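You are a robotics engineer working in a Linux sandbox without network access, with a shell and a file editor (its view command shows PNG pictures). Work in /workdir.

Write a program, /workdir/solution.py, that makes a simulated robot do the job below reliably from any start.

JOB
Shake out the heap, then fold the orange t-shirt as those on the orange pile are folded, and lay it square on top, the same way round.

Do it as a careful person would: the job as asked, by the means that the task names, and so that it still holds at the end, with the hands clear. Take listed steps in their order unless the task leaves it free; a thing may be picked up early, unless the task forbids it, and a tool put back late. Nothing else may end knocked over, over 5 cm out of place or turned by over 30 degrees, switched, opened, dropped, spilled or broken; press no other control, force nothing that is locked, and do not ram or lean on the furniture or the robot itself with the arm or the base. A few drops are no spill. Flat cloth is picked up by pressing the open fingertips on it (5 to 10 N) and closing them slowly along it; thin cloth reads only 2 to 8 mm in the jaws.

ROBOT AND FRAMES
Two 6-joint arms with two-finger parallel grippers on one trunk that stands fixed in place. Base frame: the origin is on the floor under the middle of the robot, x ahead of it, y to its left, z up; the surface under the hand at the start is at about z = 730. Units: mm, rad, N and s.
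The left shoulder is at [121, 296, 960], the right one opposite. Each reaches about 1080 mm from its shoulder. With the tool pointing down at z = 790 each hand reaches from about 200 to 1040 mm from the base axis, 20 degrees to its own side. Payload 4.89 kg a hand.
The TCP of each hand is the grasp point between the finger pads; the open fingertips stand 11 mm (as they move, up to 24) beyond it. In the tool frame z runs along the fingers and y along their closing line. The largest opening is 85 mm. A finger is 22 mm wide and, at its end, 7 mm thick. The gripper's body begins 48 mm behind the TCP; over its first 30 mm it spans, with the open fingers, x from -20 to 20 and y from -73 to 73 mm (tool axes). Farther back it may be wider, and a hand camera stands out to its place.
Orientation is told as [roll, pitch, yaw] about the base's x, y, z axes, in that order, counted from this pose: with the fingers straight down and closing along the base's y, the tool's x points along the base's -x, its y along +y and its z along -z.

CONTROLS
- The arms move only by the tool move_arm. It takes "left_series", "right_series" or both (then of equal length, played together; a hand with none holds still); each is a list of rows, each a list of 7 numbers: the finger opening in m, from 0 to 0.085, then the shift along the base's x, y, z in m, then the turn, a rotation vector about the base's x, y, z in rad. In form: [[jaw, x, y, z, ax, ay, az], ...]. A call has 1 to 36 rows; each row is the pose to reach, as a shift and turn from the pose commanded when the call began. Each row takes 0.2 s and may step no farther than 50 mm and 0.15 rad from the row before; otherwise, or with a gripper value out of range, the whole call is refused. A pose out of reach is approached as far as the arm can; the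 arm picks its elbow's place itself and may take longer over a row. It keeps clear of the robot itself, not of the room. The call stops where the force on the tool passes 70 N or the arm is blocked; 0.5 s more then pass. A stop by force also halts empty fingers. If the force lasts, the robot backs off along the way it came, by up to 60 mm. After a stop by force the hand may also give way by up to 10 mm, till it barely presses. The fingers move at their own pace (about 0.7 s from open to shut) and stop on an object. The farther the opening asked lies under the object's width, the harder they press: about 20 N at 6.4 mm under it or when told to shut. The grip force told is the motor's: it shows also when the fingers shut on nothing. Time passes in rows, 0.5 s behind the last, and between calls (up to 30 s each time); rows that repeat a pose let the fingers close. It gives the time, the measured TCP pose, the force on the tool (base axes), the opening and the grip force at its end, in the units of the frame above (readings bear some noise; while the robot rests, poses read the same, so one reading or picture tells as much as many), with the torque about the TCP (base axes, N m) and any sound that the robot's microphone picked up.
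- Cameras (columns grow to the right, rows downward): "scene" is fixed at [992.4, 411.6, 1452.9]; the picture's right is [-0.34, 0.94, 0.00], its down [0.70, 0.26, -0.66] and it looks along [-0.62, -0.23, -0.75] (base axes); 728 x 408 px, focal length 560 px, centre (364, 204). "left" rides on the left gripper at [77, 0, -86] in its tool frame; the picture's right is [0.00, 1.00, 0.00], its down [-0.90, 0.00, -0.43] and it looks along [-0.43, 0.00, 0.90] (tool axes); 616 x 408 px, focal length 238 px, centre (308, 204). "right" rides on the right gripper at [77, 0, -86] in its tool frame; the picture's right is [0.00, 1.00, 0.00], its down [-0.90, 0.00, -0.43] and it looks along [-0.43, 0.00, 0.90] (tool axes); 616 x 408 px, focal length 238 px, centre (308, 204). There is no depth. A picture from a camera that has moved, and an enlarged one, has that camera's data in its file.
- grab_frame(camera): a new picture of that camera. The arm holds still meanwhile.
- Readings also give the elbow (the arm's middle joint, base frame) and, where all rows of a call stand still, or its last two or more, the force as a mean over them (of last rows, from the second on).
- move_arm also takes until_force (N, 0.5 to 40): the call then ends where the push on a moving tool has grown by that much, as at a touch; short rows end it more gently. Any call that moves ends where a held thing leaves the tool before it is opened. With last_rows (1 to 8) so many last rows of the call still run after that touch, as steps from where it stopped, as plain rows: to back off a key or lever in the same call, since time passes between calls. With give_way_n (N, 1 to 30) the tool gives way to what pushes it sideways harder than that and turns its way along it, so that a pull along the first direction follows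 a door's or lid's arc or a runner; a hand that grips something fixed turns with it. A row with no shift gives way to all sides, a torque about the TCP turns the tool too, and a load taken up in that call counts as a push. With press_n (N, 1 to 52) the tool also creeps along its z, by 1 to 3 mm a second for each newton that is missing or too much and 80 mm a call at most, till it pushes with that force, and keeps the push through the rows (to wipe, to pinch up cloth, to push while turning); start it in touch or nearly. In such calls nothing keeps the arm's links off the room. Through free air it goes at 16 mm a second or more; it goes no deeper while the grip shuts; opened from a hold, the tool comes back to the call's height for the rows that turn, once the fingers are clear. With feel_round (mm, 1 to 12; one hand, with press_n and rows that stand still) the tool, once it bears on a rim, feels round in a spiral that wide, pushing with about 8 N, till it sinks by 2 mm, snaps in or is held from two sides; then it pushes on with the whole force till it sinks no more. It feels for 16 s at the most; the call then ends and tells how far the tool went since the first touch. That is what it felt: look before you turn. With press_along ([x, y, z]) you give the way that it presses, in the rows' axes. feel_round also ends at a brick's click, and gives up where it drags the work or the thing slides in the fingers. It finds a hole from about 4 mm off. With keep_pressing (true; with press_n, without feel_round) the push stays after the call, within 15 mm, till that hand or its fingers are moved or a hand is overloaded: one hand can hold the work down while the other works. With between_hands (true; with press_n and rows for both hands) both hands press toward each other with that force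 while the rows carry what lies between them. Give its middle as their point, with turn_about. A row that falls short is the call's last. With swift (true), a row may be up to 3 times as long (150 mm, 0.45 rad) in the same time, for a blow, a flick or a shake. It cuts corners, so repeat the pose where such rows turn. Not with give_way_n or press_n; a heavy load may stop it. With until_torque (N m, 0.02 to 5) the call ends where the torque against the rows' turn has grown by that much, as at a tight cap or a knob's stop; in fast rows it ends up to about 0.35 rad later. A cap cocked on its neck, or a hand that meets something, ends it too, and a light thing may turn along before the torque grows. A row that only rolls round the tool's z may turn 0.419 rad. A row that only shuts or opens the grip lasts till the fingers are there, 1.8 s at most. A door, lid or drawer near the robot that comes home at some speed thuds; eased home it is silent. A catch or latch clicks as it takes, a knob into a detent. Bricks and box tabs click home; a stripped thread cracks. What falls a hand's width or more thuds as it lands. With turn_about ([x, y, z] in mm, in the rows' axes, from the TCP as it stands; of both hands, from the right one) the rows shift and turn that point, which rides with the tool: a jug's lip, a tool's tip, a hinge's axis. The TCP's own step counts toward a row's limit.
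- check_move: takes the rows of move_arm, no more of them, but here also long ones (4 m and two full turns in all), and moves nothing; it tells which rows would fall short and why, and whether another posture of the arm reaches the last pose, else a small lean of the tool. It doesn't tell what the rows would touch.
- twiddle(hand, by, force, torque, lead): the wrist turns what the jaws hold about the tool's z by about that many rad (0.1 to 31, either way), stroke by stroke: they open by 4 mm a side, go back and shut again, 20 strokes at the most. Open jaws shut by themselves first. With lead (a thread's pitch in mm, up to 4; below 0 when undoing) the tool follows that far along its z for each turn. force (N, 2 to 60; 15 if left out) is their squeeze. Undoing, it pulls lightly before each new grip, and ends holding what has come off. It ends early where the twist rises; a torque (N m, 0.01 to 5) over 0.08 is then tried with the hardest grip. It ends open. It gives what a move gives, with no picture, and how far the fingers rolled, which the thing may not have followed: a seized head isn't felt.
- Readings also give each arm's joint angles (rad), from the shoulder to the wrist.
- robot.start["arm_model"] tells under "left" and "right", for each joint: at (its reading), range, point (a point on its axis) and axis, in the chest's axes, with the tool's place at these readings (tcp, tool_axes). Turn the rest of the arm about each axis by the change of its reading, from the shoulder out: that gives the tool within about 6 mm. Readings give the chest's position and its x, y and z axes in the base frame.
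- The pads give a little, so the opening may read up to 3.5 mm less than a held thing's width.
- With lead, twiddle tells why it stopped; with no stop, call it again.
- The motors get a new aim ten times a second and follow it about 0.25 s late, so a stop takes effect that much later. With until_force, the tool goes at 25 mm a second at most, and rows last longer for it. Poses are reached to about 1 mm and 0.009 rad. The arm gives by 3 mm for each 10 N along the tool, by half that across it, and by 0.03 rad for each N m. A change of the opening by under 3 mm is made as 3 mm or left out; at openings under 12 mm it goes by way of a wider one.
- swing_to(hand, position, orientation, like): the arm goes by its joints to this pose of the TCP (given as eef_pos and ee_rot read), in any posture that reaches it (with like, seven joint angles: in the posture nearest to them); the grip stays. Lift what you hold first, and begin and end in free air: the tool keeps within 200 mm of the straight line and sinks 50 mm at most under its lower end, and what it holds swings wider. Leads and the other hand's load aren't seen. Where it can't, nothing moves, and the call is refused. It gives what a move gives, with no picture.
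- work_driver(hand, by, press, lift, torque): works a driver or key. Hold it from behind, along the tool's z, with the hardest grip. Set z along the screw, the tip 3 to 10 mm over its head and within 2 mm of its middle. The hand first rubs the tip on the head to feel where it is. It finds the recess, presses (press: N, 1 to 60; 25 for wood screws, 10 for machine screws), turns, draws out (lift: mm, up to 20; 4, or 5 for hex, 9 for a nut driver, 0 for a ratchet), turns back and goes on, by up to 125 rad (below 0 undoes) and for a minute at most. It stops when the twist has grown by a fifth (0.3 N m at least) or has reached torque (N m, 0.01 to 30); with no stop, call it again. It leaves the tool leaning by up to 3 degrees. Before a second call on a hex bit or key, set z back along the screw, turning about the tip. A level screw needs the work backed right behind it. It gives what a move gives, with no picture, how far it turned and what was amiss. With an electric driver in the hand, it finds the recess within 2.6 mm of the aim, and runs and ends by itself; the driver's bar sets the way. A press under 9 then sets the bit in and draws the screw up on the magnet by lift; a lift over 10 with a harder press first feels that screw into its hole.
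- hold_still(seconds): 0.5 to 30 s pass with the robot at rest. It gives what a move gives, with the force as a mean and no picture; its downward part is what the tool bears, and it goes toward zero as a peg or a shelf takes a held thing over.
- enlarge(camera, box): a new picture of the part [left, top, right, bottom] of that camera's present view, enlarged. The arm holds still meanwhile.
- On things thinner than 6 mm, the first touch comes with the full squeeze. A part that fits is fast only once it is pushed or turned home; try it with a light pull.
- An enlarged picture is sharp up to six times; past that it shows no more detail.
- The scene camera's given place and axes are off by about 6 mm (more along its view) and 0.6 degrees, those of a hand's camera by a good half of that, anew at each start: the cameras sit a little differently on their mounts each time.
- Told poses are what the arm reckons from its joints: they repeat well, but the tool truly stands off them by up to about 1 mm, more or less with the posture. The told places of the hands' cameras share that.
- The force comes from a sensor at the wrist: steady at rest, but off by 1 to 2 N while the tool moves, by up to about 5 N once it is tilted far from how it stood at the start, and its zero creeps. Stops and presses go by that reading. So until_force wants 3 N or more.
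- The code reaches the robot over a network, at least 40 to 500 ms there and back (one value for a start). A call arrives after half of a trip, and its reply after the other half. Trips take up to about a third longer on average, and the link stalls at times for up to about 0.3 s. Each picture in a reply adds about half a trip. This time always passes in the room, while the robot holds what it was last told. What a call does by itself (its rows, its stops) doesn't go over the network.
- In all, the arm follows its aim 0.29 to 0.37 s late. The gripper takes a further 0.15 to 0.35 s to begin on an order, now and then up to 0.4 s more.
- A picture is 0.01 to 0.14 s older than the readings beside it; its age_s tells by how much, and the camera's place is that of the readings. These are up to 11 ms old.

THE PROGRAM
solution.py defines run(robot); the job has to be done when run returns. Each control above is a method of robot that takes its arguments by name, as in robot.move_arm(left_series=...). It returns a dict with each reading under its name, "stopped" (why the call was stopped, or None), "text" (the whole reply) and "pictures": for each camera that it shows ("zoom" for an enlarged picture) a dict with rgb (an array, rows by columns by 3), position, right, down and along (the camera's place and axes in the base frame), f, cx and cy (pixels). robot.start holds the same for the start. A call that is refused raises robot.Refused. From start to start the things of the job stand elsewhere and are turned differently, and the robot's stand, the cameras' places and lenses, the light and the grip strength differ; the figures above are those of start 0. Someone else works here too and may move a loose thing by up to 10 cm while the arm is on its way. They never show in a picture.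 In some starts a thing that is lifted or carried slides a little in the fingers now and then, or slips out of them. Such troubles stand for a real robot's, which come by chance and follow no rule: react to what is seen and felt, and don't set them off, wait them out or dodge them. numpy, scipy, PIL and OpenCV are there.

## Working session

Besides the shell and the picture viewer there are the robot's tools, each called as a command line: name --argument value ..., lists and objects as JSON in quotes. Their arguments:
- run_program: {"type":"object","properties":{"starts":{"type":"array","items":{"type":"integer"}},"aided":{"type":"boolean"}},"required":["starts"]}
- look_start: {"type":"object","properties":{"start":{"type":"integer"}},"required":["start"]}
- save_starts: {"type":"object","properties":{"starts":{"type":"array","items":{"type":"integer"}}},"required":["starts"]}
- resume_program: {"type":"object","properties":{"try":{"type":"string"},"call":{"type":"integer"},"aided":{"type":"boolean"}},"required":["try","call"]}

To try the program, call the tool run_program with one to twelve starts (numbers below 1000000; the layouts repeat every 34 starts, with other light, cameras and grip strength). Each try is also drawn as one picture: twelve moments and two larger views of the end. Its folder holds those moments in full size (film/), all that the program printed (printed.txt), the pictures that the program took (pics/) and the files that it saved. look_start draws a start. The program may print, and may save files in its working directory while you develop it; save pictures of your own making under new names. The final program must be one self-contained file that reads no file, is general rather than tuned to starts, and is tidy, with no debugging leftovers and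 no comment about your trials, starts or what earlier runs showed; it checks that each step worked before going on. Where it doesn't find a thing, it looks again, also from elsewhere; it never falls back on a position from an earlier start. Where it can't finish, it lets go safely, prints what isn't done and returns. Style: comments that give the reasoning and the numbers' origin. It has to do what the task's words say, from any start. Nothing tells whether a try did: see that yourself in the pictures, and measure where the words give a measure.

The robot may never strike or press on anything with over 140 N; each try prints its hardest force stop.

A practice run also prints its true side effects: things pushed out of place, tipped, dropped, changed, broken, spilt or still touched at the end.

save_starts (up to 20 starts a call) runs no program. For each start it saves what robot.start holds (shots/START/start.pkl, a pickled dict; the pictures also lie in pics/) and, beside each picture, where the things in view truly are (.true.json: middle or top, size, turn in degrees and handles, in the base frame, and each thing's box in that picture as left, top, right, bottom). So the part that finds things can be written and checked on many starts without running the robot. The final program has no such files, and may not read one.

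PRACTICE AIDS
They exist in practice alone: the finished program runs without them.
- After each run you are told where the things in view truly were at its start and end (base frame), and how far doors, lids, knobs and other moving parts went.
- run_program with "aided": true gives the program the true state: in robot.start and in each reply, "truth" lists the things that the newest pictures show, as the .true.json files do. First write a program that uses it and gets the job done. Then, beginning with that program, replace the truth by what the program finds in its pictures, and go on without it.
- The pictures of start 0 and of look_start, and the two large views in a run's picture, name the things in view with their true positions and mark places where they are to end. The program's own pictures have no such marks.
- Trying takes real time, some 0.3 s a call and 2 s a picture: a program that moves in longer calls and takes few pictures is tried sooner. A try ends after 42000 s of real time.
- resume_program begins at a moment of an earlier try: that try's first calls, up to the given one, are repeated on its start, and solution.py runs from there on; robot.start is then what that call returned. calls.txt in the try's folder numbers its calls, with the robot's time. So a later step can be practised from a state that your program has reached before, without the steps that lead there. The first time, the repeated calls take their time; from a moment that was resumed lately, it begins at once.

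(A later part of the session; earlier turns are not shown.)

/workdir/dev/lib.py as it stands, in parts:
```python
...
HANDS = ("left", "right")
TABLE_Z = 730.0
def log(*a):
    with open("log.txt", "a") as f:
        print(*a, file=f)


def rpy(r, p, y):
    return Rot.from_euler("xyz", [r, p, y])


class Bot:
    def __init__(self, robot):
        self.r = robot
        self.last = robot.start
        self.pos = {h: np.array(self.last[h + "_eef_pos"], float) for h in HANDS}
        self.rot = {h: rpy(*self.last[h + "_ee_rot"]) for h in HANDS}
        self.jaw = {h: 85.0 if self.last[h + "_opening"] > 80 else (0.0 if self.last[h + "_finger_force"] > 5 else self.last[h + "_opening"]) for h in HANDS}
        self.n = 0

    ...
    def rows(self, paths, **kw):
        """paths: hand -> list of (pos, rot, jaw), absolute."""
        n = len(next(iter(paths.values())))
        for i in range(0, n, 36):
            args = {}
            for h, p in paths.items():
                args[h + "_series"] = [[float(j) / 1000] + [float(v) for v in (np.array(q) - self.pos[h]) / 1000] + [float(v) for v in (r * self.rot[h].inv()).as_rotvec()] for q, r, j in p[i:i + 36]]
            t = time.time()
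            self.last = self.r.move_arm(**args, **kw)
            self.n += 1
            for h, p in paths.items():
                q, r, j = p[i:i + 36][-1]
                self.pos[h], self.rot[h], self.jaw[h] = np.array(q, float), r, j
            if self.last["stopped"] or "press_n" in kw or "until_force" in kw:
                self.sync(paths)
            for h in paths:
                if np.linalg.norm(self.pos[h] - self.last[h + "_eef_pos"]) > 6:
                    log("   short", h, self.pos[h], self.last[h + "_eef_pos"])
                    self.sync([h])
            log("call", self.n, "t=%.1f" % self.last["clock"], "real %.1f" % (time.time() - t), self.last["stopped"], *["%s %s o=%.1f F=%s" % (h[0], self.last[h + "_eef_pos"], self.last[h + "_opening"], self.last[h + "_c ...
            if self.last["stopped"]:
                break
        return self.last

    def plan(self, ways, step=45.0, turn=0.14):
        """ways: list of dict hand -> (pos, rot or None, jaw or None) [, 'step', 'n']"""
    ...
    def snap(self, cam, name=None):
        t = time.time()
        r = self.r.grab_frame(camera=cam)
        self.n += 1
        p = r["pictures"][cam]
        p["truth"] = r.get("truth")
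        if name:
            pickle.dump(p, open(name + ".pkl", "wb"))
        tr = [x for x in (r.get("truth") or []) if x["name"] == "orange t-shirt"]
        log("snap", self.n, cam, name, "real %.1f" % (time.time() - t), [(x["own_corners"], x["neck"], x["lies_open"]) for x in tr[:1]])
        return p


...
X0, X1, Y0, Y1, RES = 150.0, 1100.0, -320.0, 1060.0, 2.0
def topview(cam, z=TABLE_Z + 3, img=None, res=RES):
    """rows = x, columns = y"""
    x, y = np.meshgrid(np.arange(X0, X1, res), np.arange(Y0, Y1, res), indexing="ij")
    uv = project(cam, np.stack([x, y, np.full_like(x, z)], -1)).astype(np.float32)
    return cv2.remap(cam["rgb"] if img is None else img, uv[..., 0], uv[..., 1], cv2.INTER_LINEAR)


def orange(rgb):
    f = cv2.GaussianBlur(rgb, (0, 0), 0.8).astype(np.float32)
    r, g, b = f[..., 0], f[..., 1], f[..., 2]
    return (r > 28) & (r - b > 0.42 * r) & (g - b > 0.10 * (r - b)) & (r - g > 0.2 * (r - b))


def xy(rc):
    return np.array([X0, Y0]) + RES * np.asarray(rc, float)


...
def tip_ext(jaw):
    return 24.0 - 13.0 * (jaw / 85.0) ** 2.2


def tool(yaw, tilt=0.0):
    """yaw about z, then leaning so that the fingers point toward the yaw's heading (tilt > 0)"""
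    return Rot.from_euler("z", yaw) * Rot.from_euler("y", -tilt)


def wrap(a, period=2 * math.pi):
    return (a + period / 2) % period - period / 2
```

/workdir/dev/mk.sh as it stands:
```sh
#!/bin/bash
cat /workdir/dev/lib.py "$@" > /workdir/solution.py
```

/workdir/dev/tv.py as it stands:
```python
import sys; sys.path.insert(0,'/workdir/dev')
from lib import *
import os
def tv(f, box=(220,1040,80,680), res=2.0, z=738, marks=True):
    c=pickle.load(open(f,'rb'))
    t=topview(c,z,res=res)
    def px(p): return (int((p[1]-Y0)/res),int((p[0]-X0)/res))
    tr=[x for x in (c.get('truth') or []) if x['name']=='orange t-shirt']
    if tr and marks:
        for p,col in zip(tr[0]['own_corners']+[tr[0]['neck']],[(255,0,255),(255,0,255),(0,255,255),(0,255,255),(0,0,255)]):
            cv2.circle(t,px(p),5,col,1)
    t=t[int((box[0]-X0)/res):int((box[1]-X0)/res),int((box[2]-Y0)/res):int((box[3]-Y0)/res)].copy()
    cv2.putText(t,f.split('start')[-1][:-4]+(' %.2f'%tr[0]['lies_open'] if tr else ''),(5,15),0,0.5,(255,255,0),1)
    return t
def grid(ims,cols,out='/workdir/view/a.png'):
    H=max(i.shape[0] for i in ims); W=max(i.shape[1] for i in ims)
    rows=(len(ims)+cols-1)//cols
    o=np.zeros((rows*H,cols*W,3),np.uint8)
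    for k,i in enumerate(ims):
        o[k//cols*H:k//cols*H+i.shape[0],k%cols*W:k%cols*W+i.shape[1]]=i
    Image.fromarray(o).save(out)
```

View /workdir/view/a.png

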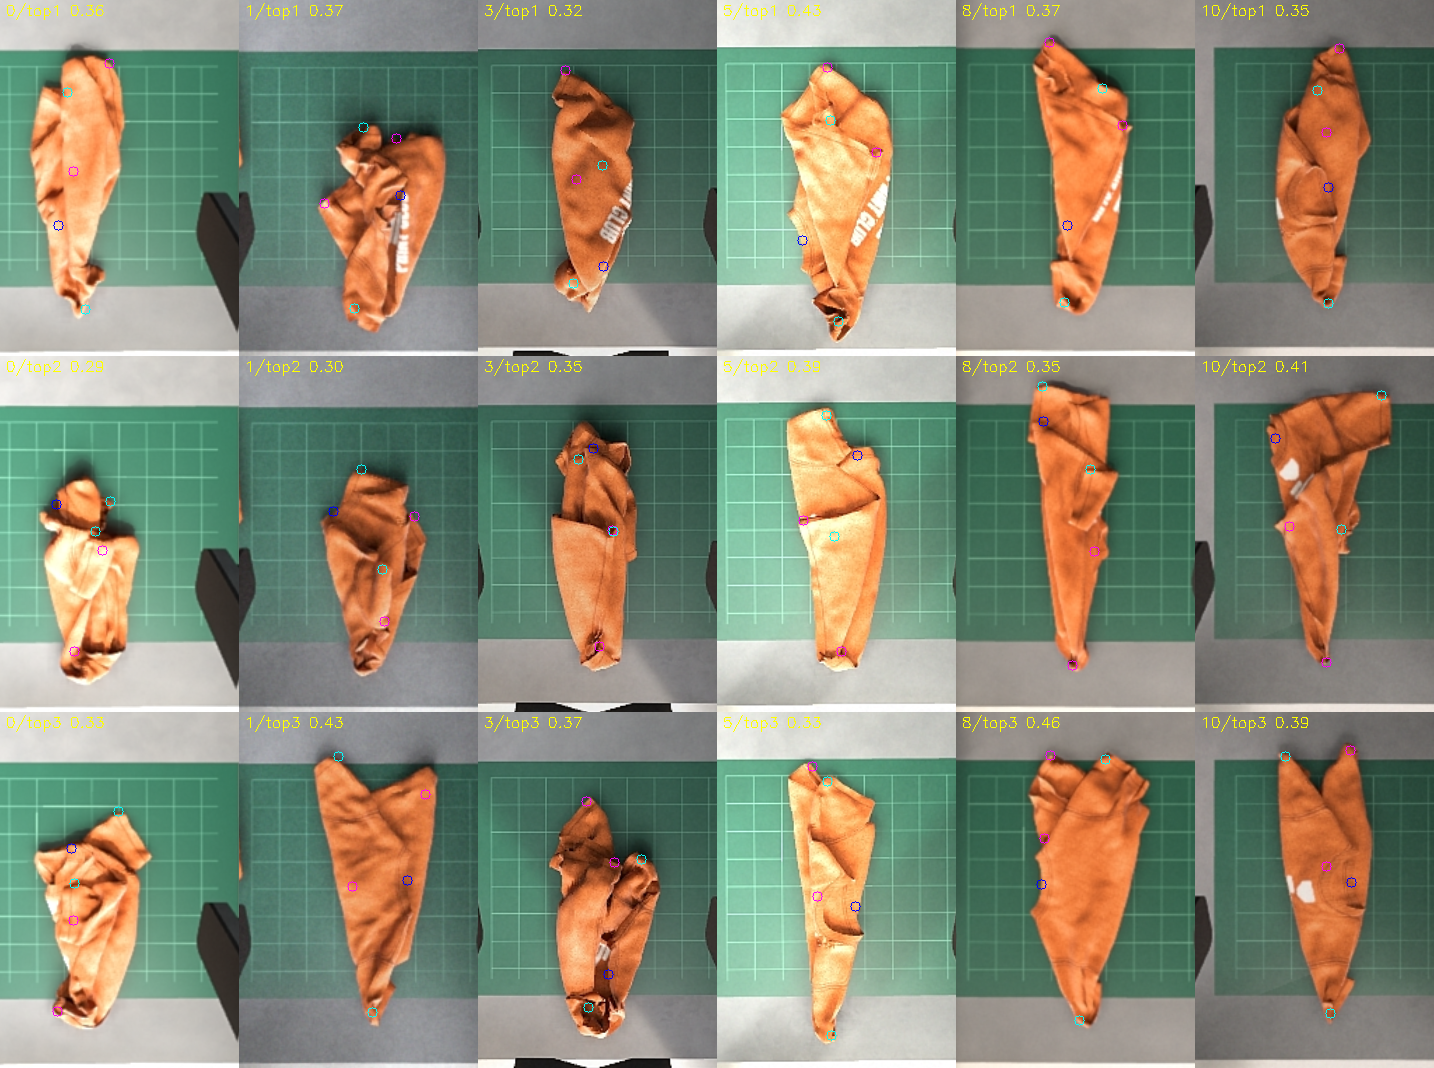

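View /workdir/view/b.png

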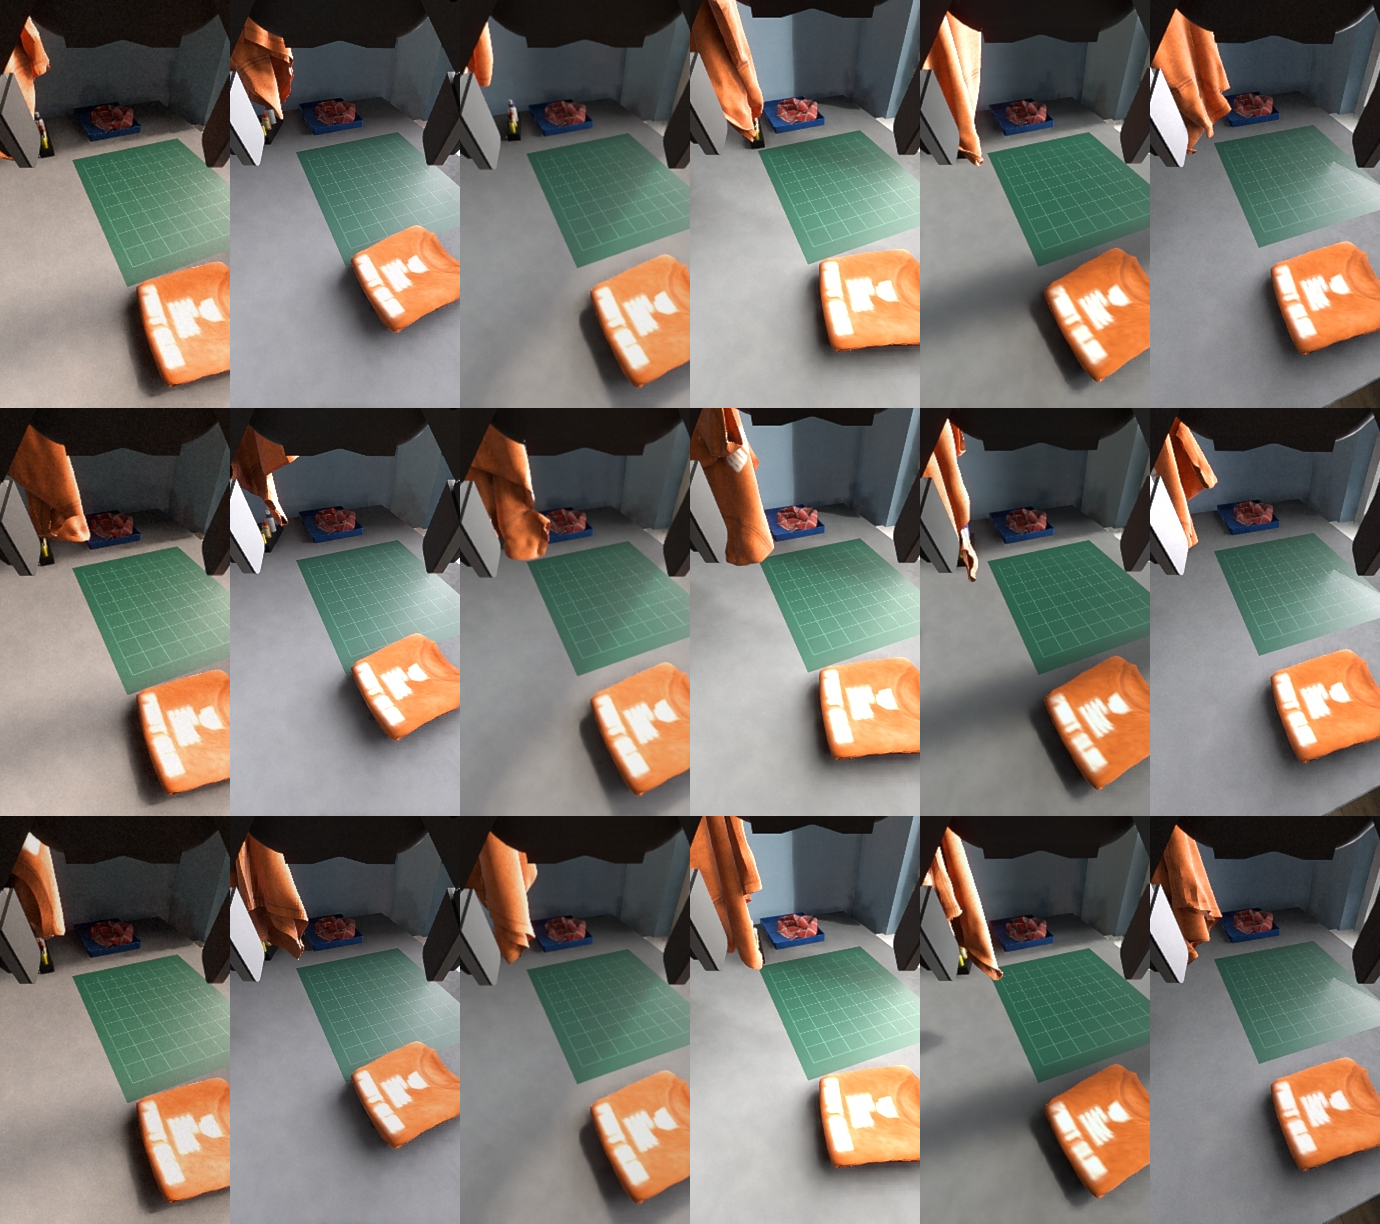

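```bash
cd /workdir; cat >> dev/lib.py <<'E'


BASE = {"left": np.array([60.0, 420.0, 960.0]), "right": np.array([60.0, -420.0, 960.0])}


def unit(v):
    v = np.asarray(v, float)
    return v / max(np.linalg.norm(v), 1e-9)


def arm_slack(hand, pos, rot):
    """mm by which the arm could stretch farther, and its heading"""
    z = rot.apply([0, 0, -1.0])
    d = np.asarray(pos) - 242 * z - BASE[hand]
    r = math.hypot(d[0], d[1])
    if r < 175:
        return r - 175, 0.0
    head = math.atan2(d[1], d[0]) + math.asin(134 / r) * (1 if hand == "left" else -1)
    d = d + 100 * unit(np.cross([-math.sin(head), math.cos(head), 0], z))
    return 817 - math.hypot(d[0] * math.cos(head) + d[1] * math.sin(head), d[2]), head


def lean(hand, pos, rot, spare=25.0):
    d = np.asarray(pos)[:2] - BASE[hand][:2]
    if np.linalg.norm(d) < 400:
        return rot
    axis = unit([d[1], -d[0], 0])
    for a in np.arange(0, 1.3, 0.02):
        r = Rot.from_rotvec(axis * a) * rot
        if arm_slack(hand, pos, r)[0] >= spare:
            return r
    return r


def grasp_rot(hand, p, close_dir, near_yaw=None):
    """tool pose for a pinch at p closing about along close_dir"""
    want = math.atan2(close_dir[1], close_dir[0]) - math.pi / 2
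    best = None
    for dy in np.arange(-math.pi, math.pi, math.pi / 36):
        yaw = wrap(want + dy)
        for tilt in (0, 0.1, 0.2, 0.3, 0.4, 0.5, 0.6, -0.1, -0.2, -0.3, -0.4, -0.5, -0.6):
            r = tool(yaw, tilt)
            s, head = arm_slack(hand, [p[0], p[1], TABLE_Z + 24] - 0 * r.apply([0, 0, -1.0]), r)
            if s < 20 or abs(wrap(yaw - head)) > 2.6:
                continue
            cost = 2 * abs(wrap(dy, math.pi)) + 1.5 * abs(tilt) + 0.1 * abs(wrap(yaw - (head if near_yaw is None else near_yaw)))
            if best is None or cost < best[0]:
                best = (cost, yaw, tilt)
    return None if best is None else best[1:]


def fly(b, *ways, step=100.0, turn=0.3, **kw):
    """swift rows, leaning the tool outward where the reach needs it"""
    fine = b.plan(ways, step, turn)
    out = {h: [] for h in fine}
    prev = {h: (b.pos[h], b.rot[h], b.jaw[h]) for h in fine}
    for k in range(len(next(iter(fine.values())))):
        nxt = {h: (fine[h][k][0], lean(h, *fine[h][k][:2]), fine[h][k][2]) for h in fine}
        n = max(1, max(math.ceil((nxt[h][1] * prev[h][1].inv()).magnitude() / 0.42) for h in fine))
        for h in fine:
            rv = (nxt[h][1] * prev[h][1].inv()).as_rotvec()
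            for i in range(1, n + 1):
                out[h].append((prev[h][0] + (nxt[h][0] - prev[h][0]) * i / n, Rot.from_rotvec(rv * i / n) * prev[h][1], nxt[h][2]))
        prev = nxt
    return b.rows(out, swift=True, **kw)


def yaw_ways(b, h, yaw0, yaw1):
    return tool((yaw0 + yaw1) / 2)


def pinch(b, spec, jaw=40, force=7, high=110):
    """spec: hand -> (xy, rot)"""
    def at(h, up):
        p, r = spec[h]
        return np.array([p[0], p[1], TABLE_Z + up + 11 * abs(r.apply([1.0, 0, 0])[2])]) - r.apply([0, 0, -1.0]) * tip_ext(jaw)
    def half(h):
        # turn by way of the arm's heading side, never through the wrist's stop
        y0, y1 = (math.atan2(*r.apply([0, 1.0, 0])[[1, 0]]) - math.pi / 2 for r in (b.rot[h], spec[h][1]))
        head = arm_slack(h, at(h, high), spec[h][1])[1]
        return tool(head + (wrap(y0 - head) + wrap(y1 - head)) / 2)
    fly(b, {h: ((b.pos[h] + at(h, high)) / 2, half(h), jaw) for h in spec}, {h: (at(h, high), spec[h][1], jaw) for h in spec}, {h: (at(h, 35),) for h in spec}, {h: (at(h, 12),) for h in spec}, step=120, turn=0.4)
    paths = {h: [] for h in spec}
    for j in [jaw] * 4 + [jaw * 0.5, 0]:
        for h in spec:
            paths[h].append((b.pos[h], b.rot[h], j))
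    b.rows(paths, press_n=force)
E
cat > dev/common.py <<'E'
from scipy import ndimage as ndi

def shirt_mask(cam, pile, z=738):
    m = topview(cam, z, orange(cam["rgb"]).astype(np.uint8) * 255) > 127
    x, y = np.meshgrid(np.arange(X0, X1, RES), np.arange(Y0, Y1, RES), indexing="ij")
    m &= (x > pile["x0"] + 5) & (x < pile["x0"] + 790) & (y > pile["yc"] - 480) & (y < pile["yc"] + 340)
    a = math.radians(pile["yaw"])
    u = (x - pile["c"][0]) * math.cos(a) + (y - pile["c"][1]) * math.sin(a)
    v = -(x - pile["c"][0]) * math.sin(a) + (y - pile["c"][1]) * math.cos(a)
    m &= ~((abs(u) < 120) & (abs(v) < 145))
    m = ndi.binary_opening(m, iterations=1)
    lab, n = ndi.label(m)
    return ndi.binary_fill_holes(lab == 1 + np.argmax(ndi.sum(m, lab, range(1, n + 1))))

def tee(cam):
    return [t for t in cam["truth"] if t["name"] == "orange t-shirt"][0]

def tip_of(P, ref):
    tip = P[np.argmax(np.linalg.norm(P - ref, axis=1))]
    return tip, unit(tip - P[np.linalg.norm(P - tip, axis=1) < 45].mean(0))

def setup(robot):
    T = robot.start["truth"]
    top = max([t for t in T if t["name"].startswith("folded")], key=lambda t: t["centre"][2])
    heap = [t for t in T if t["name"] == "orange t-shirt"][0]
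    x0 = 220 + 50 * round((heap["centre"][0] - 655) / 50)
    pile = dict(c=top["centre"], yaw=top["yaw"], x0=x0, yc=heap["centre"][1])
    a = math.radians(top["yaw"] + 90)
    pile["edge"] = top["centre"][1] + 8 + 95 * math.cos(a) + 115 * abs(math.sin(a))
    return pile

def look(b, S, name, zoom=False):
    x0, yc = S["x0"], S["edge"] + 175
    ways = []
    up = {h: (b.pos[h] + [0, 0, 70],) for h in HANDS if b.pos[h][2] < 850}
    if up:
        ways.append(up)
    ways.append({"left": ([x0 + 400, yc, 1200], rpy(0, 0.44, 0), 85), "right": ([x0 + 130, yc - 480, 1000], tool(0.5), 40)})
    fly(b, *ways, step=130, turn=0.4)
    cam = b.snap("left", name)
    if zoom:
        z = b.r.enlarge(camera="left", box=[128, 20, 488, 260])["pictures"]["zoom"]
        z["truth"] = cam["truth"]
        pickle.dump(z, open(name + "z.pkl", "wb"))
    return cam

def shake(b, hands, at):
    ways = [{"n": 1}]
    for k in range(2):
        ways += [{h: (at[h] - [0, 0, 130],) for h in hands}, {h: (at[h],) for h in hands}]
    return [dict(w, step=140) for w in ways] + [{"n": 1}]

def spread(b, S, yaws, hang, tag, known=None):
    """both hands hold the cloth at the table: lift, stretch, shake, lay toward the robot"""
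    x0, yc = S["x0"], S["edge"] + 175
    pl, pr = b.pos["left"][:2], b.pos["right"][:2]
    d0 = np.linalg.norm(pl - pr)
    ang = math.atan2(*(pl - pr)[::-1])
    mid0 = (pl + pr) / 2
    d = d0 - 15 if known is None else min(d0, known) - 15
    top = TABLE_Z + hang + 90
    mid1 = np.array([x0 + 70 + hang + 40, yc])
    def pose(mid, a, d, z):
        e = np.array([math.cos(a), math.sin(a)]) * d / 2
        return {"left": ([*(mid + e), z], tool(yaws["left"] + a - ang)), "right": ([*(mid - e), z], tool(yaws["right"] + a - ang))}
    ways = [{h: (b.pos[h] + [0, 0, 40],) for h in HANDS}, pose(mid0, ang, d, 950)]
    for f in (0.25, 0.5, 0.75, 1):
        ways.append(pose(mid0 + f * (mid1 - mid0), ang + f * (math.pi / 2 - ang), d, 950 + (top - 950) * min(1, 1.5 * f)))
    fly(b, *ways, {"n": 2}, step=90)
    if known is None:
        b.go({"right": (b.pos["right"] - [0, 140, 0],)}, step=10, until_force=3.5)
    else:
        b.go({"right": (b.pos["right"] - [0, max(0, known - 40 - d), 0],)}, step=45)
        b.go({"right": (b.pos["right"] - [0, 100, 0],)}, step=10, until_force=3.5)
    d = np.linalg.norm(b.pos["left"] - b.pos["right"])
    log("taut at", d, "from", d0, b.last["text"][:200].replace("\n", "; "), b.last["left_contact_force"], b.last["right_contact_force"])
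    d -= 12
    P = pose(mid1, math.pi / 2, d, top)
    at = {h: np.array(P[h][0]) for h in HANDS}
    fly(b, P, *shake(b, HANDS, at), {"n": 2}, step=90)
    b.snap("left", tag + "_hl"); b.snap("scene", tag + "_hs")
    end = np.array([x0 + 70, yc])
    fly(b, pose(mid1 - [10, 0], math.pi / 2, d, TABLE_Z + hang + 20), pose(end + [40, 0], math.pi / 2, d, TABLE_Z + 50), dict(pose(end, math.pi / 2, d, TABLE_Z + 36), step=30), step=60)
    b.go({h: (None, None, 36) for h in HANDS})
E
cat > dev/e4.py <<'E'

def run(robot):
    b = Bot(robot)
    S = setup(robot)
    x0, yc = S["x0"], S["edge"] + 175
    log(S)
    cam = look(b, S, "top0")
    P = xy(np.argwhere(shirt_mask(cam, S)))
    c = P.mean(0)
    tip, out = tip_of(P, c)
    yl, tl = grasp_rot("left", tip, out)
    pinch(b, {"left": (tip - 10 * out, tool(yl, tl))})
    p = b.pos["left"]
    hi = np.array([x0 + 130, yc - 60, 1380])
    end = np.array([x0 + 650, yc + 90, 775])
    # the tail is to leave the jaws along their closing line, as it entered them
    along = math.atan2(*(end - hi)[[1, 0]])
    yl2 = yl + wrap(along - math.atan2(out[1], out[0]))
    if abs(yl2) > 2.4:
        yl2 -= math.copysign(math.pi, yl2)
    fly(b, {"left": (p + [0, 0, 60],), "step": 35}, {"left": ([(c[0] + hi[0]) / 2, yc, 1100], tool((yl + yl2) / 2))}, {"left": (hi, tool(yl2))}, *shake(b, ["left"], {"left": hi}), {"n": 1},
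        {"left": (hi - [0, 0, 90],)}, {"left": (end,), "right": ([x0 + 260, yc - 150, 1020], rpy(0, 0.44, 0), 85), "step": 70}, step=90)
    cam = b.snap("right", "cone")
    P = xy(np.argwhere(shirt_mask(cam, S)))
    tip, out = tip_of(P, end[:2])
    log("cone length", np.linalg.norm(tip - end[:2]))
    yr, tr = grasp_rot("right", tip, out)
    pinch(b, {"right": (tip - 10 * out, tool(yr, tr))})
    spread(b, S, {"left": yl2, "right": yr}, 340, "tri")
    for k in range(3):
        cam = look(b, S, "lay%d" % k, True)
        t = tee(cam)
        if k == 2 or t["lies_open"] > 0.95:
            break
        P = xy(np.argwhere(shirt_mask(cam, S)))
        s = sorted([np.array(q[:2]) for q in t["own_corners"][2:]], key=lambda q: q[1] + 0.3 * q[0])
        spec, yaws = {}, {}
        for h, q in zip(("right", "left"), s):
            out = unit(q - P[np.linalg.norm(P - q, axis=1) < 50].mean(0))
            g = grasp_rot(h, q, out, 0.0)
            if g is None:
                log("out of reach", h, q)
                return
            yaws[h] = g[0]
            spec[h] = (q - 10 * out, tool(*g))
        pinch(b, spec)
        spread(b, S, yaws, 400, "open%d" % k, 460)
E
dev/mk.sh dev/common.py dev/e4.py; cat > dev/fake.py <<'E'
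"""A stand-in robot that only checks rows for legality and reach, to catch bugs before a costly run."""
import sys, pickle, json, os, numpy as np, importlib.util, copy
from scipy.spatial.transform import Rotation as Rot
class Fake:
    class Refused(Exception): pass
    def __init__(self, start, pics, sol):
        self.start = pickle.load(open(f'/workdir/shots/{start}/start.pkl','rb'))
        th={}
        for c in ('scene','left','right'):
            for t in json.load(open(f'/workdir/shots/{start}/pics/000_{c}.true.json'))['things']: th[(t['name'],tuple(t['centre']))]=t
        self.start['truth']=list(th.values())
        self.s={k:copy.deepcopy(v) for k,v in self.start.items() if k!='pictures'}
        self.pics=list(pics); self.sol=sol
    def reply(self, **kw):
        r=copy.deepcopy(self.s); r['pictures']={}; r.update(kw); return r
    def move_arm(self, left_series=None, right_series=None, swift=False, **kw):
        n=0
        for h,ser in (('left',left_series),('right',right_series)):
            if ser is None: continue
            assert 1<=len(ser)<=36; n=len(ser)
            p0=np.array(self.s[h+'_eef_pos']); r0=Rot.from_euler('xyz',self.s[h+'_ee_rot'])
            pp,pr=np.zeros(3),Rot.identity(); prevq=None
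            for i,row in enumerate(ser):
                assert 0<=row[0]<=0.085+1e-9,row
                p=np.array(row[1:4])*1000; r=Rot.from_rotvec(row[4:])
                assert np.linalg.norm(p-pp)<=(150 if swift else 50),('step',np.linalg.norm(p-pp))
                assert (r*pr.inv()).magnitude()<=(0.45 if swift else 0.15),('turn',(r*pr.inv()).magnitude())
                s,head=self.sol.arm_slack(h,p0+p,r*r0)
                y=(r*r0).apply([0,1.,0]); q=self.sol.wrap(np.arctan2(y[1],y[0])-np.pi/2-head)
                if s<5 or abs(q)>2.95 or (prevq is not None and abs(q-prevq)>2): print('REACH',h,i,(p0+p).round(),round(s),round(q,2))
                prevq=q
                pp,pr=p,r
            if 'until_force' in kw: pp=pp*0.3
            self.s[h+'_eef_pos']=list((p0+pp).round(1)); self.s[h+'_ee_rot']=list((pr*r0).as_euler('xyz')); self.s[h+'_opening']=max(ser[-1][0]*1000,4)
        if left_series and right_series: assert len(left_series)==len(right_series)
        self.s['clock']+=n*0.2+0.8
        return self.reply()
    def grab_frame(self, camera):
        f=self.pics.pop(0) if len(self.pics)>1 else self.pics[0]
        p=pickle.load(open(f,'rb')); self.lastpic=p
        return self.reply(pictures={camera:p},truth=p.get('truth'))
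    def enlarge(self,camera,box):
        return self.reply(pictures={'zoom':dict(self.lastpic)})
def load():
    spec=importlib.util.spec_from_file_location('sol','/workdir/solution.py'); m=importlib.util.module_from_spec(spec); spec.loader.exec_module(m); return m
def go(start,pics):
    os.makedirs('/tmp/fk',exist_ok=True); os.chdir('/tmp/fk')
    if os.path.exists('log.txt'): os.remove('log.txt')
    m=load(); r=Fake(start,['/workdir/runs/'+p for p in pics],m); m.run(r); print('clock',r.s['clock'])
E
python3 - <<'E'
import sys; sys.path.insert(0,'/workdir/dev')
import fake
for s in (1,10):
    fake.go(s,[f'005_start{s}/top0.pkl',f'005_start{s}/top3.pkl',f'005_start{s}/top3.pkl'])
E
cut -c1-170 /tmp/fk/log.txt | head -30
```

```text
clock 75.59999999999998
clock 75.6
{'c': [583.0, 38.0, 761.0], 'yaw': -94.0, 'x0': 220, 'yc': 444.0, 'edge': 148.7905792552577}
call 1 t=1.4 real 0.0 None l [np.float64(620.0), np.float64(323.8), np.float64(1200.0)] o=85.0 F=[0.0, 0.0, 0.0] r [np.float64(350.0), np.float64(-156.2), np.float64(1000
snap 2 left top0 real 0.0 [([[647.0, 400.0, 731.0], [641.0, 455.0, 732.0], [646.0, 560.0, 731.0], [715.0, 417.0, 733.0]], [649.0, 477.0, 782.0], 0.18)]
call 3 t=3.4 real 0.0 None l [np.float64(634.3), np.float64(564.0), np.float64(763.5)] o=40.0 F=[0.0, 0.0, 0.0]
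call 4 t=5.4 real 0.0 None l [np.float64(634.3), np.float64(564.0), np.float64(763.5)] o=4.0 F=[0.0, 0.0, 0.0]
call 5 t=12.2 real 0.0 None l [np.float64(870.0), np.float64(413.8), np.float64(775.0)] o=4.0 F=[0.0, 0.0, 0.0] r [np.float64(480.0), np.float64(173.8), np.float64(1020.0
snap 6 right cone real 0.0 [([[468.0, 450.0, 733.0], [677.0, 406.0, 732.0], [941.0, 413.0, 746.0], [478.0, 332.0, 748.0]], [705.0, 452.0, 750.0], 0.39)]
cone length 416.95535902390543
call 7 t=14.6 real 0.0 None r [np.float64(464.1), np.float64(438.0), np.float64(765.3)] o=40.0 F=[0.0, 0.0, 0.0]
call 8 t=16.6 real 0.0 None r [np.float64(464.1), np.float64(438.0), np.float64(765.3)] o=4.0 F=[0.0, 0.0, 0.0]
call 9 t=20.0 real 0.0 None l [np.float64(670.0), np.float64(519.6), np.float64(1160.0)] o=4.0 F=[0.0, 0.0, 0.0] r [np.float64(670.0), np.float64(128.0), np.float64(1160.
call 10 t=23.6 real 0.0 None r [np.float64(670.0), np.float64(86.0), np.float64(1160.0)] o=4.0 F=[0.0, 0.0, 0.0]
taut at 433.601244280974 from 406.62133005143244 clock: 0.0; left_eef_pos: [406.7, 587.9, 1013.1]; left_ee_rot: [0.0, 0.0, 0.0]; left_contact_force: [0.0, 0.0, 0.0]; left
call 11 t=26.2 real 0.0 None l [np.float64(670.0), np.float64(534.6), np.float64(1160.0)] o=4.0 F=[0.0, 0.0, 0.0] r [np.float64(670.0), np.float64(113.0), np.float64(1160
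snap 12 left tri_hl real 0.0 [([[468.0, 450.0, 733.0], [677.0, 406.0, 732.0], [941.0, 413.0, 746.0], [478.0, 332.0, 748.0]], [705.0, 452.0, 750.0], 0.39)]
snap 13 scene tri_hs real 0.0 [([[468.0, 450.0, 733.0], [677.0, 406.0, 732.0], [941.0, 413.0, 746.0], [478.0, 332.0, 748.0]], [705.0, 452.0, 750.0], 0.39)]
call 14 t=29.4 real 0.0 None l [np.float64(290.0), np.float64(534.6), np.float64(766.0)] o=4.0 F=[0.0, 0.0, 0.0] r [np.float64(290.0), np.float64(113.0), np.float64(766.0
call 15 t=30.4 real 0.0 None l [np.float64(290.0), np.float64(534.6), np.float64(766.0)] o=36.0 F=[0.0, 0.0, 0.0] r [np.float64(290.0), np.float64(113.0), np.float64(766.
call 16 t=32.8 real 0.0 None l [np.float64(620.0), np.float64(323.8), np.float64(1200.0)] o=85.0 F=[0.0, 0.0, 0.0] r [np.float64(350.0), np.float64(-156.2), np.float64(10
snap 17 left lay0 real 0.0 [([[468.0, 450.0, 733.0], [677.0, 406.0, 732.0], [941.0, 413.0, 746.0], [478.0, 332.0, 748.0]], [705.0, 452.0, 750.0], 0.39)]
call 18 t=35.2 real 0.0 None l [np.float64(931.0), np.float64(413.9), np.float64(763.5)] o=40.0 F=[0.0, 0.0, 0.0] r [np.float64(487.5), np.float64(335.1), np.float64(763.
call 19 t=37.2 real 0.0 None r [np.float64(487.5), np.float64(335.1), np.float64(763.5)] o=4.0 F=[0.0, 0.0, 0.0] l [np.float64(931.0), np.float64(413.9), np.float64(763.5
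call 20 t=40.6 real 0.0 None l [np.float64(730.0), np.float64(541.5), np.float64(1220.0)] o=4.0 F=[0.0, 0.0, 0.0] r [np.float64(730.0), np.float64(106.1), np.float64(1220
call 21 t=41.6 real 0.0 None r [np.float64(730.0), np.float64(106.1), np.float64(1220.0)] o=4.0 F=[0.0, 0.0, 0.0]
call 22 t=44.4 real 0.0 None r [np.float64(730.0), np.float64(76.1), np.float64(1220.0)] o=4.0 F=[0.0, 0.0, 0.0]
taut at 465.41362980737154 from 450.4461011042276 clock: 0.0; left_eef_pos: [406.7, 587.9, 1013.1]; left_ee_rot: [0.0, 0.0, 0.0]; left_contact_force: [0.0, 0.0, 0.0]; lef
call 23 t=47.2 real 0.0 None l [np.float64(730.0), np.float64(550.5), np.float64(1220.0)] o=4.0 F=[0.0, 0.0, 0.0] r [np.float64(730.0), np.float64(97.1), np.float64(1220.
snap 24 left open0_hl real 0.0 [([[468.0, 450.0, 733.0], [677.0, 406.0, 732.0], [941.0, 413.0, 746.0], [478.0, 332.0, 748.0]], [705.0, 452.0, 750.0], 0.39)]
snap 25 scene open0_hs real 0.0 [([[468.0, 450.0, 733.0], [677.0, 406.0, 732.0], [941.0, 413.0, 746.0], [478.0, 332.0, 748.0]], [705.0, 452.0, 750.0], 0.39)]
call 26 t=50.6 real 0.0 None l [np.float64(290.0), np.float64(550.5), np.float64(766.0)] o=4.0 F=[0.0, 0.0, 0.0] r [np.float64(290.0), np.float64(97.1), np.float64(766.0)
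```

run_program --starts '[0,1,3,8,9,10]' --aided true

```text
start 0: the program ran to its end; ended at 38 s after 18 calls; force stops 0; side effects: none; picture: runs/006_start0/film.png
truly, at the start (base frame, mm): orange t-shirt middle [652.0, 344.0, 763.0], its own corners (two of the hem, then the upper outer ends) [[647.0, 300.0, 731.0], [641.0, 355.0, 732.0], [646.0, 460.0, 731.0], [715.0, 317.0, 733.0]], the middle of its top edge [649.0, 377.0, 782.0], 18% lying open; folded orange t-shirt middle [588.0, -11.0, 761.0], turned -98.0 degrees; folded orange t-shirt middle [598.0, -15.0, 740.0], turned -100.0 degrees; round brush middle [409.0, 679.0, 781.0], turned -91.0 degrees; rod oil bottle middle [409.0, 729.0, 786.0], turned -91.0 degrees; sheet cleaner bottle middle [410.0, 783.0, 789.0], turned -91.0 degrees; caddy middle [410.0, 757.0, 746.0], turned -91.0 degrees
truly, at the end (base frame, mm): orange t-shirt middle [517.0, 569.0, 748.0], its own corners (two of the hem, then the upper outer ends) [[654.0, 501.0, 731.0], [585.0, 643.0, 733.0], [303.0, 582.0, 750.0], [627.0, 476.0, 753.0]], the middle of its top edge [473.0, 509.0, 732.0], 34% lying open; folded orange t-shirt middle [588.0, -11.0, 761.0], turned -98.0 degrees; folded orange t-shirt middle [598.0, -15.0, 740.0], turned -100.0 degrees

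start 1: the program ran to its end; ended at 42 s after 18 calls; force stops 0; side effects: none; picture: runs/006_start1/film.png
truly, at the start (base frame, mm): orange t-shirt middle [650.0, 403.0, 764.0], its own corners (two of the hem, then the upper outer ends) [[720.0, 410.0, 732.0], [663.0, 399.0, 731.0], [616.0, 499.0, 731.0], [702.0, 326.0, 731.0]], the middle of its top edge [560.0, 425.0, 732.0], 20% lying open; folded orange t-shirt middle [606.0, 75.0, 761.0], turned -84.0 degrees; folded orange t-shirt middle [618.0, 83.0, 740.0], turned -87.0 degrees; round brush middle [392.0, 777.0, 781.0], turned -115.0 degrees; rod oil bottle middle [413.0, 822.0, 786.0], turned -115.0 degrees; sheet cleaner bottle middle [436.0, 871.0, 789.0], turned -115.0 degrees; caddy middle [425.0, 847.0, 746.0], turned -115.0 degrees; glue stick middle [458.0, 918.0, 778.0], turned -115.0 degrees
truly, at the end (base frame, mm): orange t-shirt middle [464.0, 600.0, 743.0], its own corners (two of the hem, then the upper outer ends) [[477.0, 757.0, 732.0], [555.0, 569.0, 731.0], [628.0, 591.0, 731.0], [306.0, 654.0, 737.0]], the middle of its top edge [499.0, 582.0, 761.0], 42% lying open; folded orange t-shirt middle [606.0, 75.0, 761.0], turned -84.0 degrees; folded orange t-shirt middle [618.0, 83.0, 740.0], turned -87.0 degrees

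start 3: the program ran to its end; ended at 93 s after 44 calls; force stops 0; side effects: none; picture: runs/006_start3/film.png
truly, at the start (base frame, mm): orange t-shirt middle [660.0, 418.0, 764.0], its own corners (two of the hem, then the upper outer ends) [[590.0, 410.0, 732.0], [647.0, 421.0, 731.0], [694.0, 321.0, 731.0], [608.0, 494.0, 731.0]], the middle of its top edge [750.0, 395.0, 732.0], 20% lying open; folded orange t-shirt middle [589.0, 0.0, 761.0], turned -89.0 degrees; round brush middle [467.0, 785.0, 781.0], turned -102.0 degrees; folded orange t-shirt middle [599.0, 4.0, 740.0], turned -92.0 degrees; rod oil bottle middle [477.0, 834.0, 786.0], turned -102.0 degrees; sheet cleaner bottle middle [489.0, 887.0, 789.0], turned -102.0 degrees; caddy middle [483.0, 862.0, 746.0], turned -102.0 degrees; glue stick middle [499.0, 938.0, 778.0], turned -102.0 degrees; tray middle [690.0, 890.0, 745.0], turned -90.0 degrees; towel middle [720.0, 895.0, 753.0], its own corners [[709.0, 906.0, 735.0], [659.0, 794.0, 739.0], [746.0, 815.0, 735.0], [771.0, 1014.0, 735.0]], 27% lying open
truly, at the end (base frame, mm): orange t-shirt middle [394.0, 303.0, 737.0], its own corners (two of the hem, then the upper outer ends) [[572.0, 467.0, 737.0], [594.0, 156.0, 737.0], [308.0, 53.0, 742.0], [326.0, 518.0, 743.0]], the middle of its top edge [408.0, 283.0, 736.0], 67% lying open; folded orange t-shirt middle [589.0, 0.0, 761.0], turned -89.0 degrees; folded orange t-shirt middle [599.0, 4.0, 740.0], turned -92.0 degrees
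truly, parts that move: window handle turns from 0 (shut) to 90 (open) degrees: 0 at the start, 0 to 0 on the way, 0 at the end

start 8: the program ran to its end; ended at 49 s after 18 calls; force stops 0; side effects: none; picture: runs/006_start8/film.png
truly, at the start (base frame, mm): orange t-shirt middle [658.0, 426.0, 763.0], its own corners (two of the hem, then the upper outer ends) [[663.0, 470.0, 731.0], [669.0, 415.0, 732.0], [664.0, 310.0, 731.0], [595.0, 453.0, 733.0]], the middle of its top edge [661.0, 393.0, 782.0], 18% lying open; folded orange t-shirt middle [582.0, 13.0, 761.0], turned -84.0 degrees; folded orange t-shirt middle [593.0, 21.0, 740.0], turned -86.0 degrees; round brush middle [400.0, 676.0, 781.0], turned -108.0 degrees; rod oil bottle middle [415.0, 724.0, 786.0], turned -108.0 degrees; sheet cleaner bottle middle [431.0, 775.0, 789.0], turned -108.0 degrees; caddy middle [423.0, 751.0, 746.0], turned -108.0 degrees; glue stick middle [447.0, 825.0, 778.0], turned -108.0 degrees
truly, at the end (base frame, mm): orange t-shirt middle [517.0, 579.0, 744.0], its own corners (two of the hem, then the upper outer ends) [[686.0, 468.0, 738.0], [547.0, 633.0, 732.0], [290.0, 613.0, 743.0], [542.0, 488.0, 731.0]], the middle of its top edge [426.0, 564.0, 732.0], 36% lying open; folded orange t-shirt middle [582.0, 13.0, 761.0], turned -84.0 degrees; folded orange t-shirt middle [593.0, 21.0, 740.0], turned -86.0 degrees

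start 9: the program ran to its end; ended at 96 s after 44 calls; force stops 0; side effects: none; picture: runs/006_start9/film.png
truly, at the start (base frame, mm): orange t-shirt middle [660.0, 418.0, 764.0], its own corners (two of the hem, then the upper outer ends) [[590.0, 410.0, 732.0], [647.0, 421.0, 731.0], [694.0, 321.0, 731.0], [608.0, 494.0, 731.0]], the middle of its top edge [750.0, 395.0, 732.0], 20% lying open; folded orange t-shirt middle [579.0, -14.0, 761.0], turned -81.0 degrees; folded orange t-shirt middle [590.0, -2.0, 740.0], turned -84.0 degrees; round brush middle [403.0, 780.0, 781.0], turned -98.0 degrees; rod oil bottle middle [410.0, 829.0, 786.0], turned -98.0 degrees; sheet cleaner bottle middle [418.0, 883.0, 789.0], turned -98.0 degrees; caddy middle [415.0, 857.0, 746.0], turned -98.0 degrees
truly, at the end (base frame, mm): orange t-shirt middle [322.0, 332.0, 742.0], its own corners (two of the hem, then the upper outer ends) [[342.0, 548.0, 732.0], [359.0, 373.0, 740.0], [305.0, 68.0, 745.0], [308.0, 502.0, 742.0]], the middle of its top edge [403.0, 269.0, 732.0], 36% lying open; folded orange t-shirt middle [579.0, -14.0, 761.0], turned -81.0 degrees; folded orange t-shirt middle [590.0, -2.0, 740.0], turned -84.0 degrees

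start 10: the program ran to its end; ended at 50 s after 18 calls; force stops 0; side effects: none; picture: runs/006_start10/film.png
truly, at the start (base frame, mm): orange t-shirt middle [652.0, 444.0, 763.0], its own corners (two of the hem, then the upper outer ends) [[647.0, 400.0, 731.0], [641.0, 455.0, 732.0], [646.0, 560.0, 731.0], [715.0, 417.0, 733.0]], the middle of its top edge [649.0, 477.0, 782.0], 18% lying open; round brush middle [372.0, 762.0, 781.0], turned -103.0 degrees; rod oil bottle middle [384.0, 811.0, 786.0], turned -103.0 degrees; sheet cleaner bottle middle [396.0, 863.0, 789.0], turned -103.0 degrees; caddy middle [390.0, 838.0, 746.0], turned -103.0 degrees; folded orange t-shirt middle [583.0, 38.0, 761.0], turned -94.0 degrees; glue stick middle [408.0, 914.0, 778.0], turned -103.0 degrees; folded orange t-shirt middle [593.0, 37.0, 740.0], turned -96.0 degrees
truly, at the end (base frame, mm): orange t-shirt middle [534.0, 599.0, 747.0], its own corners (two of the hem, then the upper outer ends) [[650.0, 521.0, 732.0], [603.0, 677.0, 736.0], [288.0, 626.0, 732.0], [614.0, 497.0, 750.0]], the middle of its top edge [502.0, 519.0, 732.0], 38% lying open; folded orange t-shirt middle [583.0, 38.0, 761.0], turned -94.0 degrees; folded orange t-shirt middle [593.0, 37.0, 740.0], turned -96.0 degrees
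```

```bash
cd /workdir; grep -h -E "^taut|^cone|short|out of" runs/006*/log.txt | sed 's/clock.*\] \[/ [/' | cut -c1-120; python3 - <<'E'
import sys,os; sys.path.insert(0,'/workdir/dev')
from tv import *
ims=[]
for k in range(3):
  for s in (0,1,3,8,9,10):
    f=f'runs/006_start{s}/lay{k}.pkl'
    ims.append(tv(f,box=(200,820,-20,660),res=2.0) if os.path.exists(f) else np.zeros((10,10,3),np.uint8))
grid([ims[k*6+s] for s in range(6) for k in range(3)][:9]+[],3,'view/a.png')
grid([ims[k*6+s] for s in range(6) for k in range(3)][9:]+[],3,'view/b.png')
E
```

```text
cone length 454.3846436361516
   short right [453.33349004 217.58970245 763.52398258] [463.7, 184.5, 922.9]
taut at 571.9116942902726 from 447.46213522743045  [0.0, -0.1, 0.1]
out of reach right [627. 476.]
cone length 412.62850466291235
   short right [469.47641034 404.15096854 764.5146199 ] [477.5, 258.6, 982.9]
   short left [ 670.          577.56650494 1160.        ] [864.7, 451.9, 913.7]
   short right [ 670.          151.43420173 1160.        ] [478.3, 260.2, 980.2]
taut at 513.6819833321001 from 441.1323032059068  [-0.1, -0.5, 0.3]
out of reach right [306. 654.]
cone length 468.90164936843246
   short right [429.77527262 284.10809042 763.52398258] [463.3, 210.4, 967.6]
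taut at 581.8150432977862 from 457.0482921439528  [0.3, 0.4, 0.4]
out of reach right [614. 497.]
cone length 382.75065653532755
taut at 404.9152965234285 from 371.79682387441045  [0.2, 2.8, -0.8]
   short left [290.         476.45020604 766.        ] [325.6, 475.6, 775.6]
   short right [290.          83.53490952 766.        ] [309.8, 83.6, 773.7]
taut at 447.8585345821837 from 393.48905956836967  [-0.2, 5.0, -0.5]
   short left [290.         497.92182507 766.        ] [319.2, 494.2, 773.8]
   short right [290.          62.06329049 766.        ] [312.1, 61.4, 774.2]
taut at 466.7845889978358 from 442.96431007475087  [0.3, 2.3, -0.3]
   short left [290.         507.38485228 766.        ] [320.0, 506.7, 774.4]
   short right [290.          52.60026328 766.        ] [309.6, 52.5, 772.7]
cone length 474.6813297721418
   short right [432.31708923 235.55211912 763.52398258] [459.4, 189.7, 949.2]
taut at 584.0485403427978 from 459.2963568921986  [0.0, 0.1, -0.5]
out of reach right [542. 488.]
cone length 485.4144485398746
   short right [419.53447507 216.57508064 763.52398258] [448.4, 176.1, 935.8]
taut at 557.8341388896731 from 464.62532529533445  [-0.3, 0.5, -0.1]
   short left [290.         553.73742528 766.        ] [300.9, 552.9, 767.2]
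   short left [ 730.          458.22082906 1220.        ] [662.1, 498.8, 947.1]
   short right [ 730.          103.41988261 1220.        ] [309.9, 545.9, 940.0]
   short right [309.9        480.70094646 940.        ] [309.7, 539.9, 940.4]
taut at 354.9569833092455 from 369.80094645633346  [-0.6, 0.4, 0.8]
   short left [290.         452.29884749 766.        ] [329.9, 452.1, 780.4]
   short right [290.         109.34186418 766.        ] [309.8, 109.6, 773.2]
   short left [328.14441891 450.11037921 763.52398258] [328.3, 450.1, 780.7]
taut at 437.67977278975457 from 336.0834420199841  [-0.6, 6.0, 1.0]
   short left [ 730.          493.66024223 1220.        ] [727.9, 487.5, 1217.0]
   short left [290.         493.66024223 766.        ] [321.0, 493.3, 776.9]
   short right [290.          67.98046944 766.        ] [311.0, 68.0, 774.4]
```

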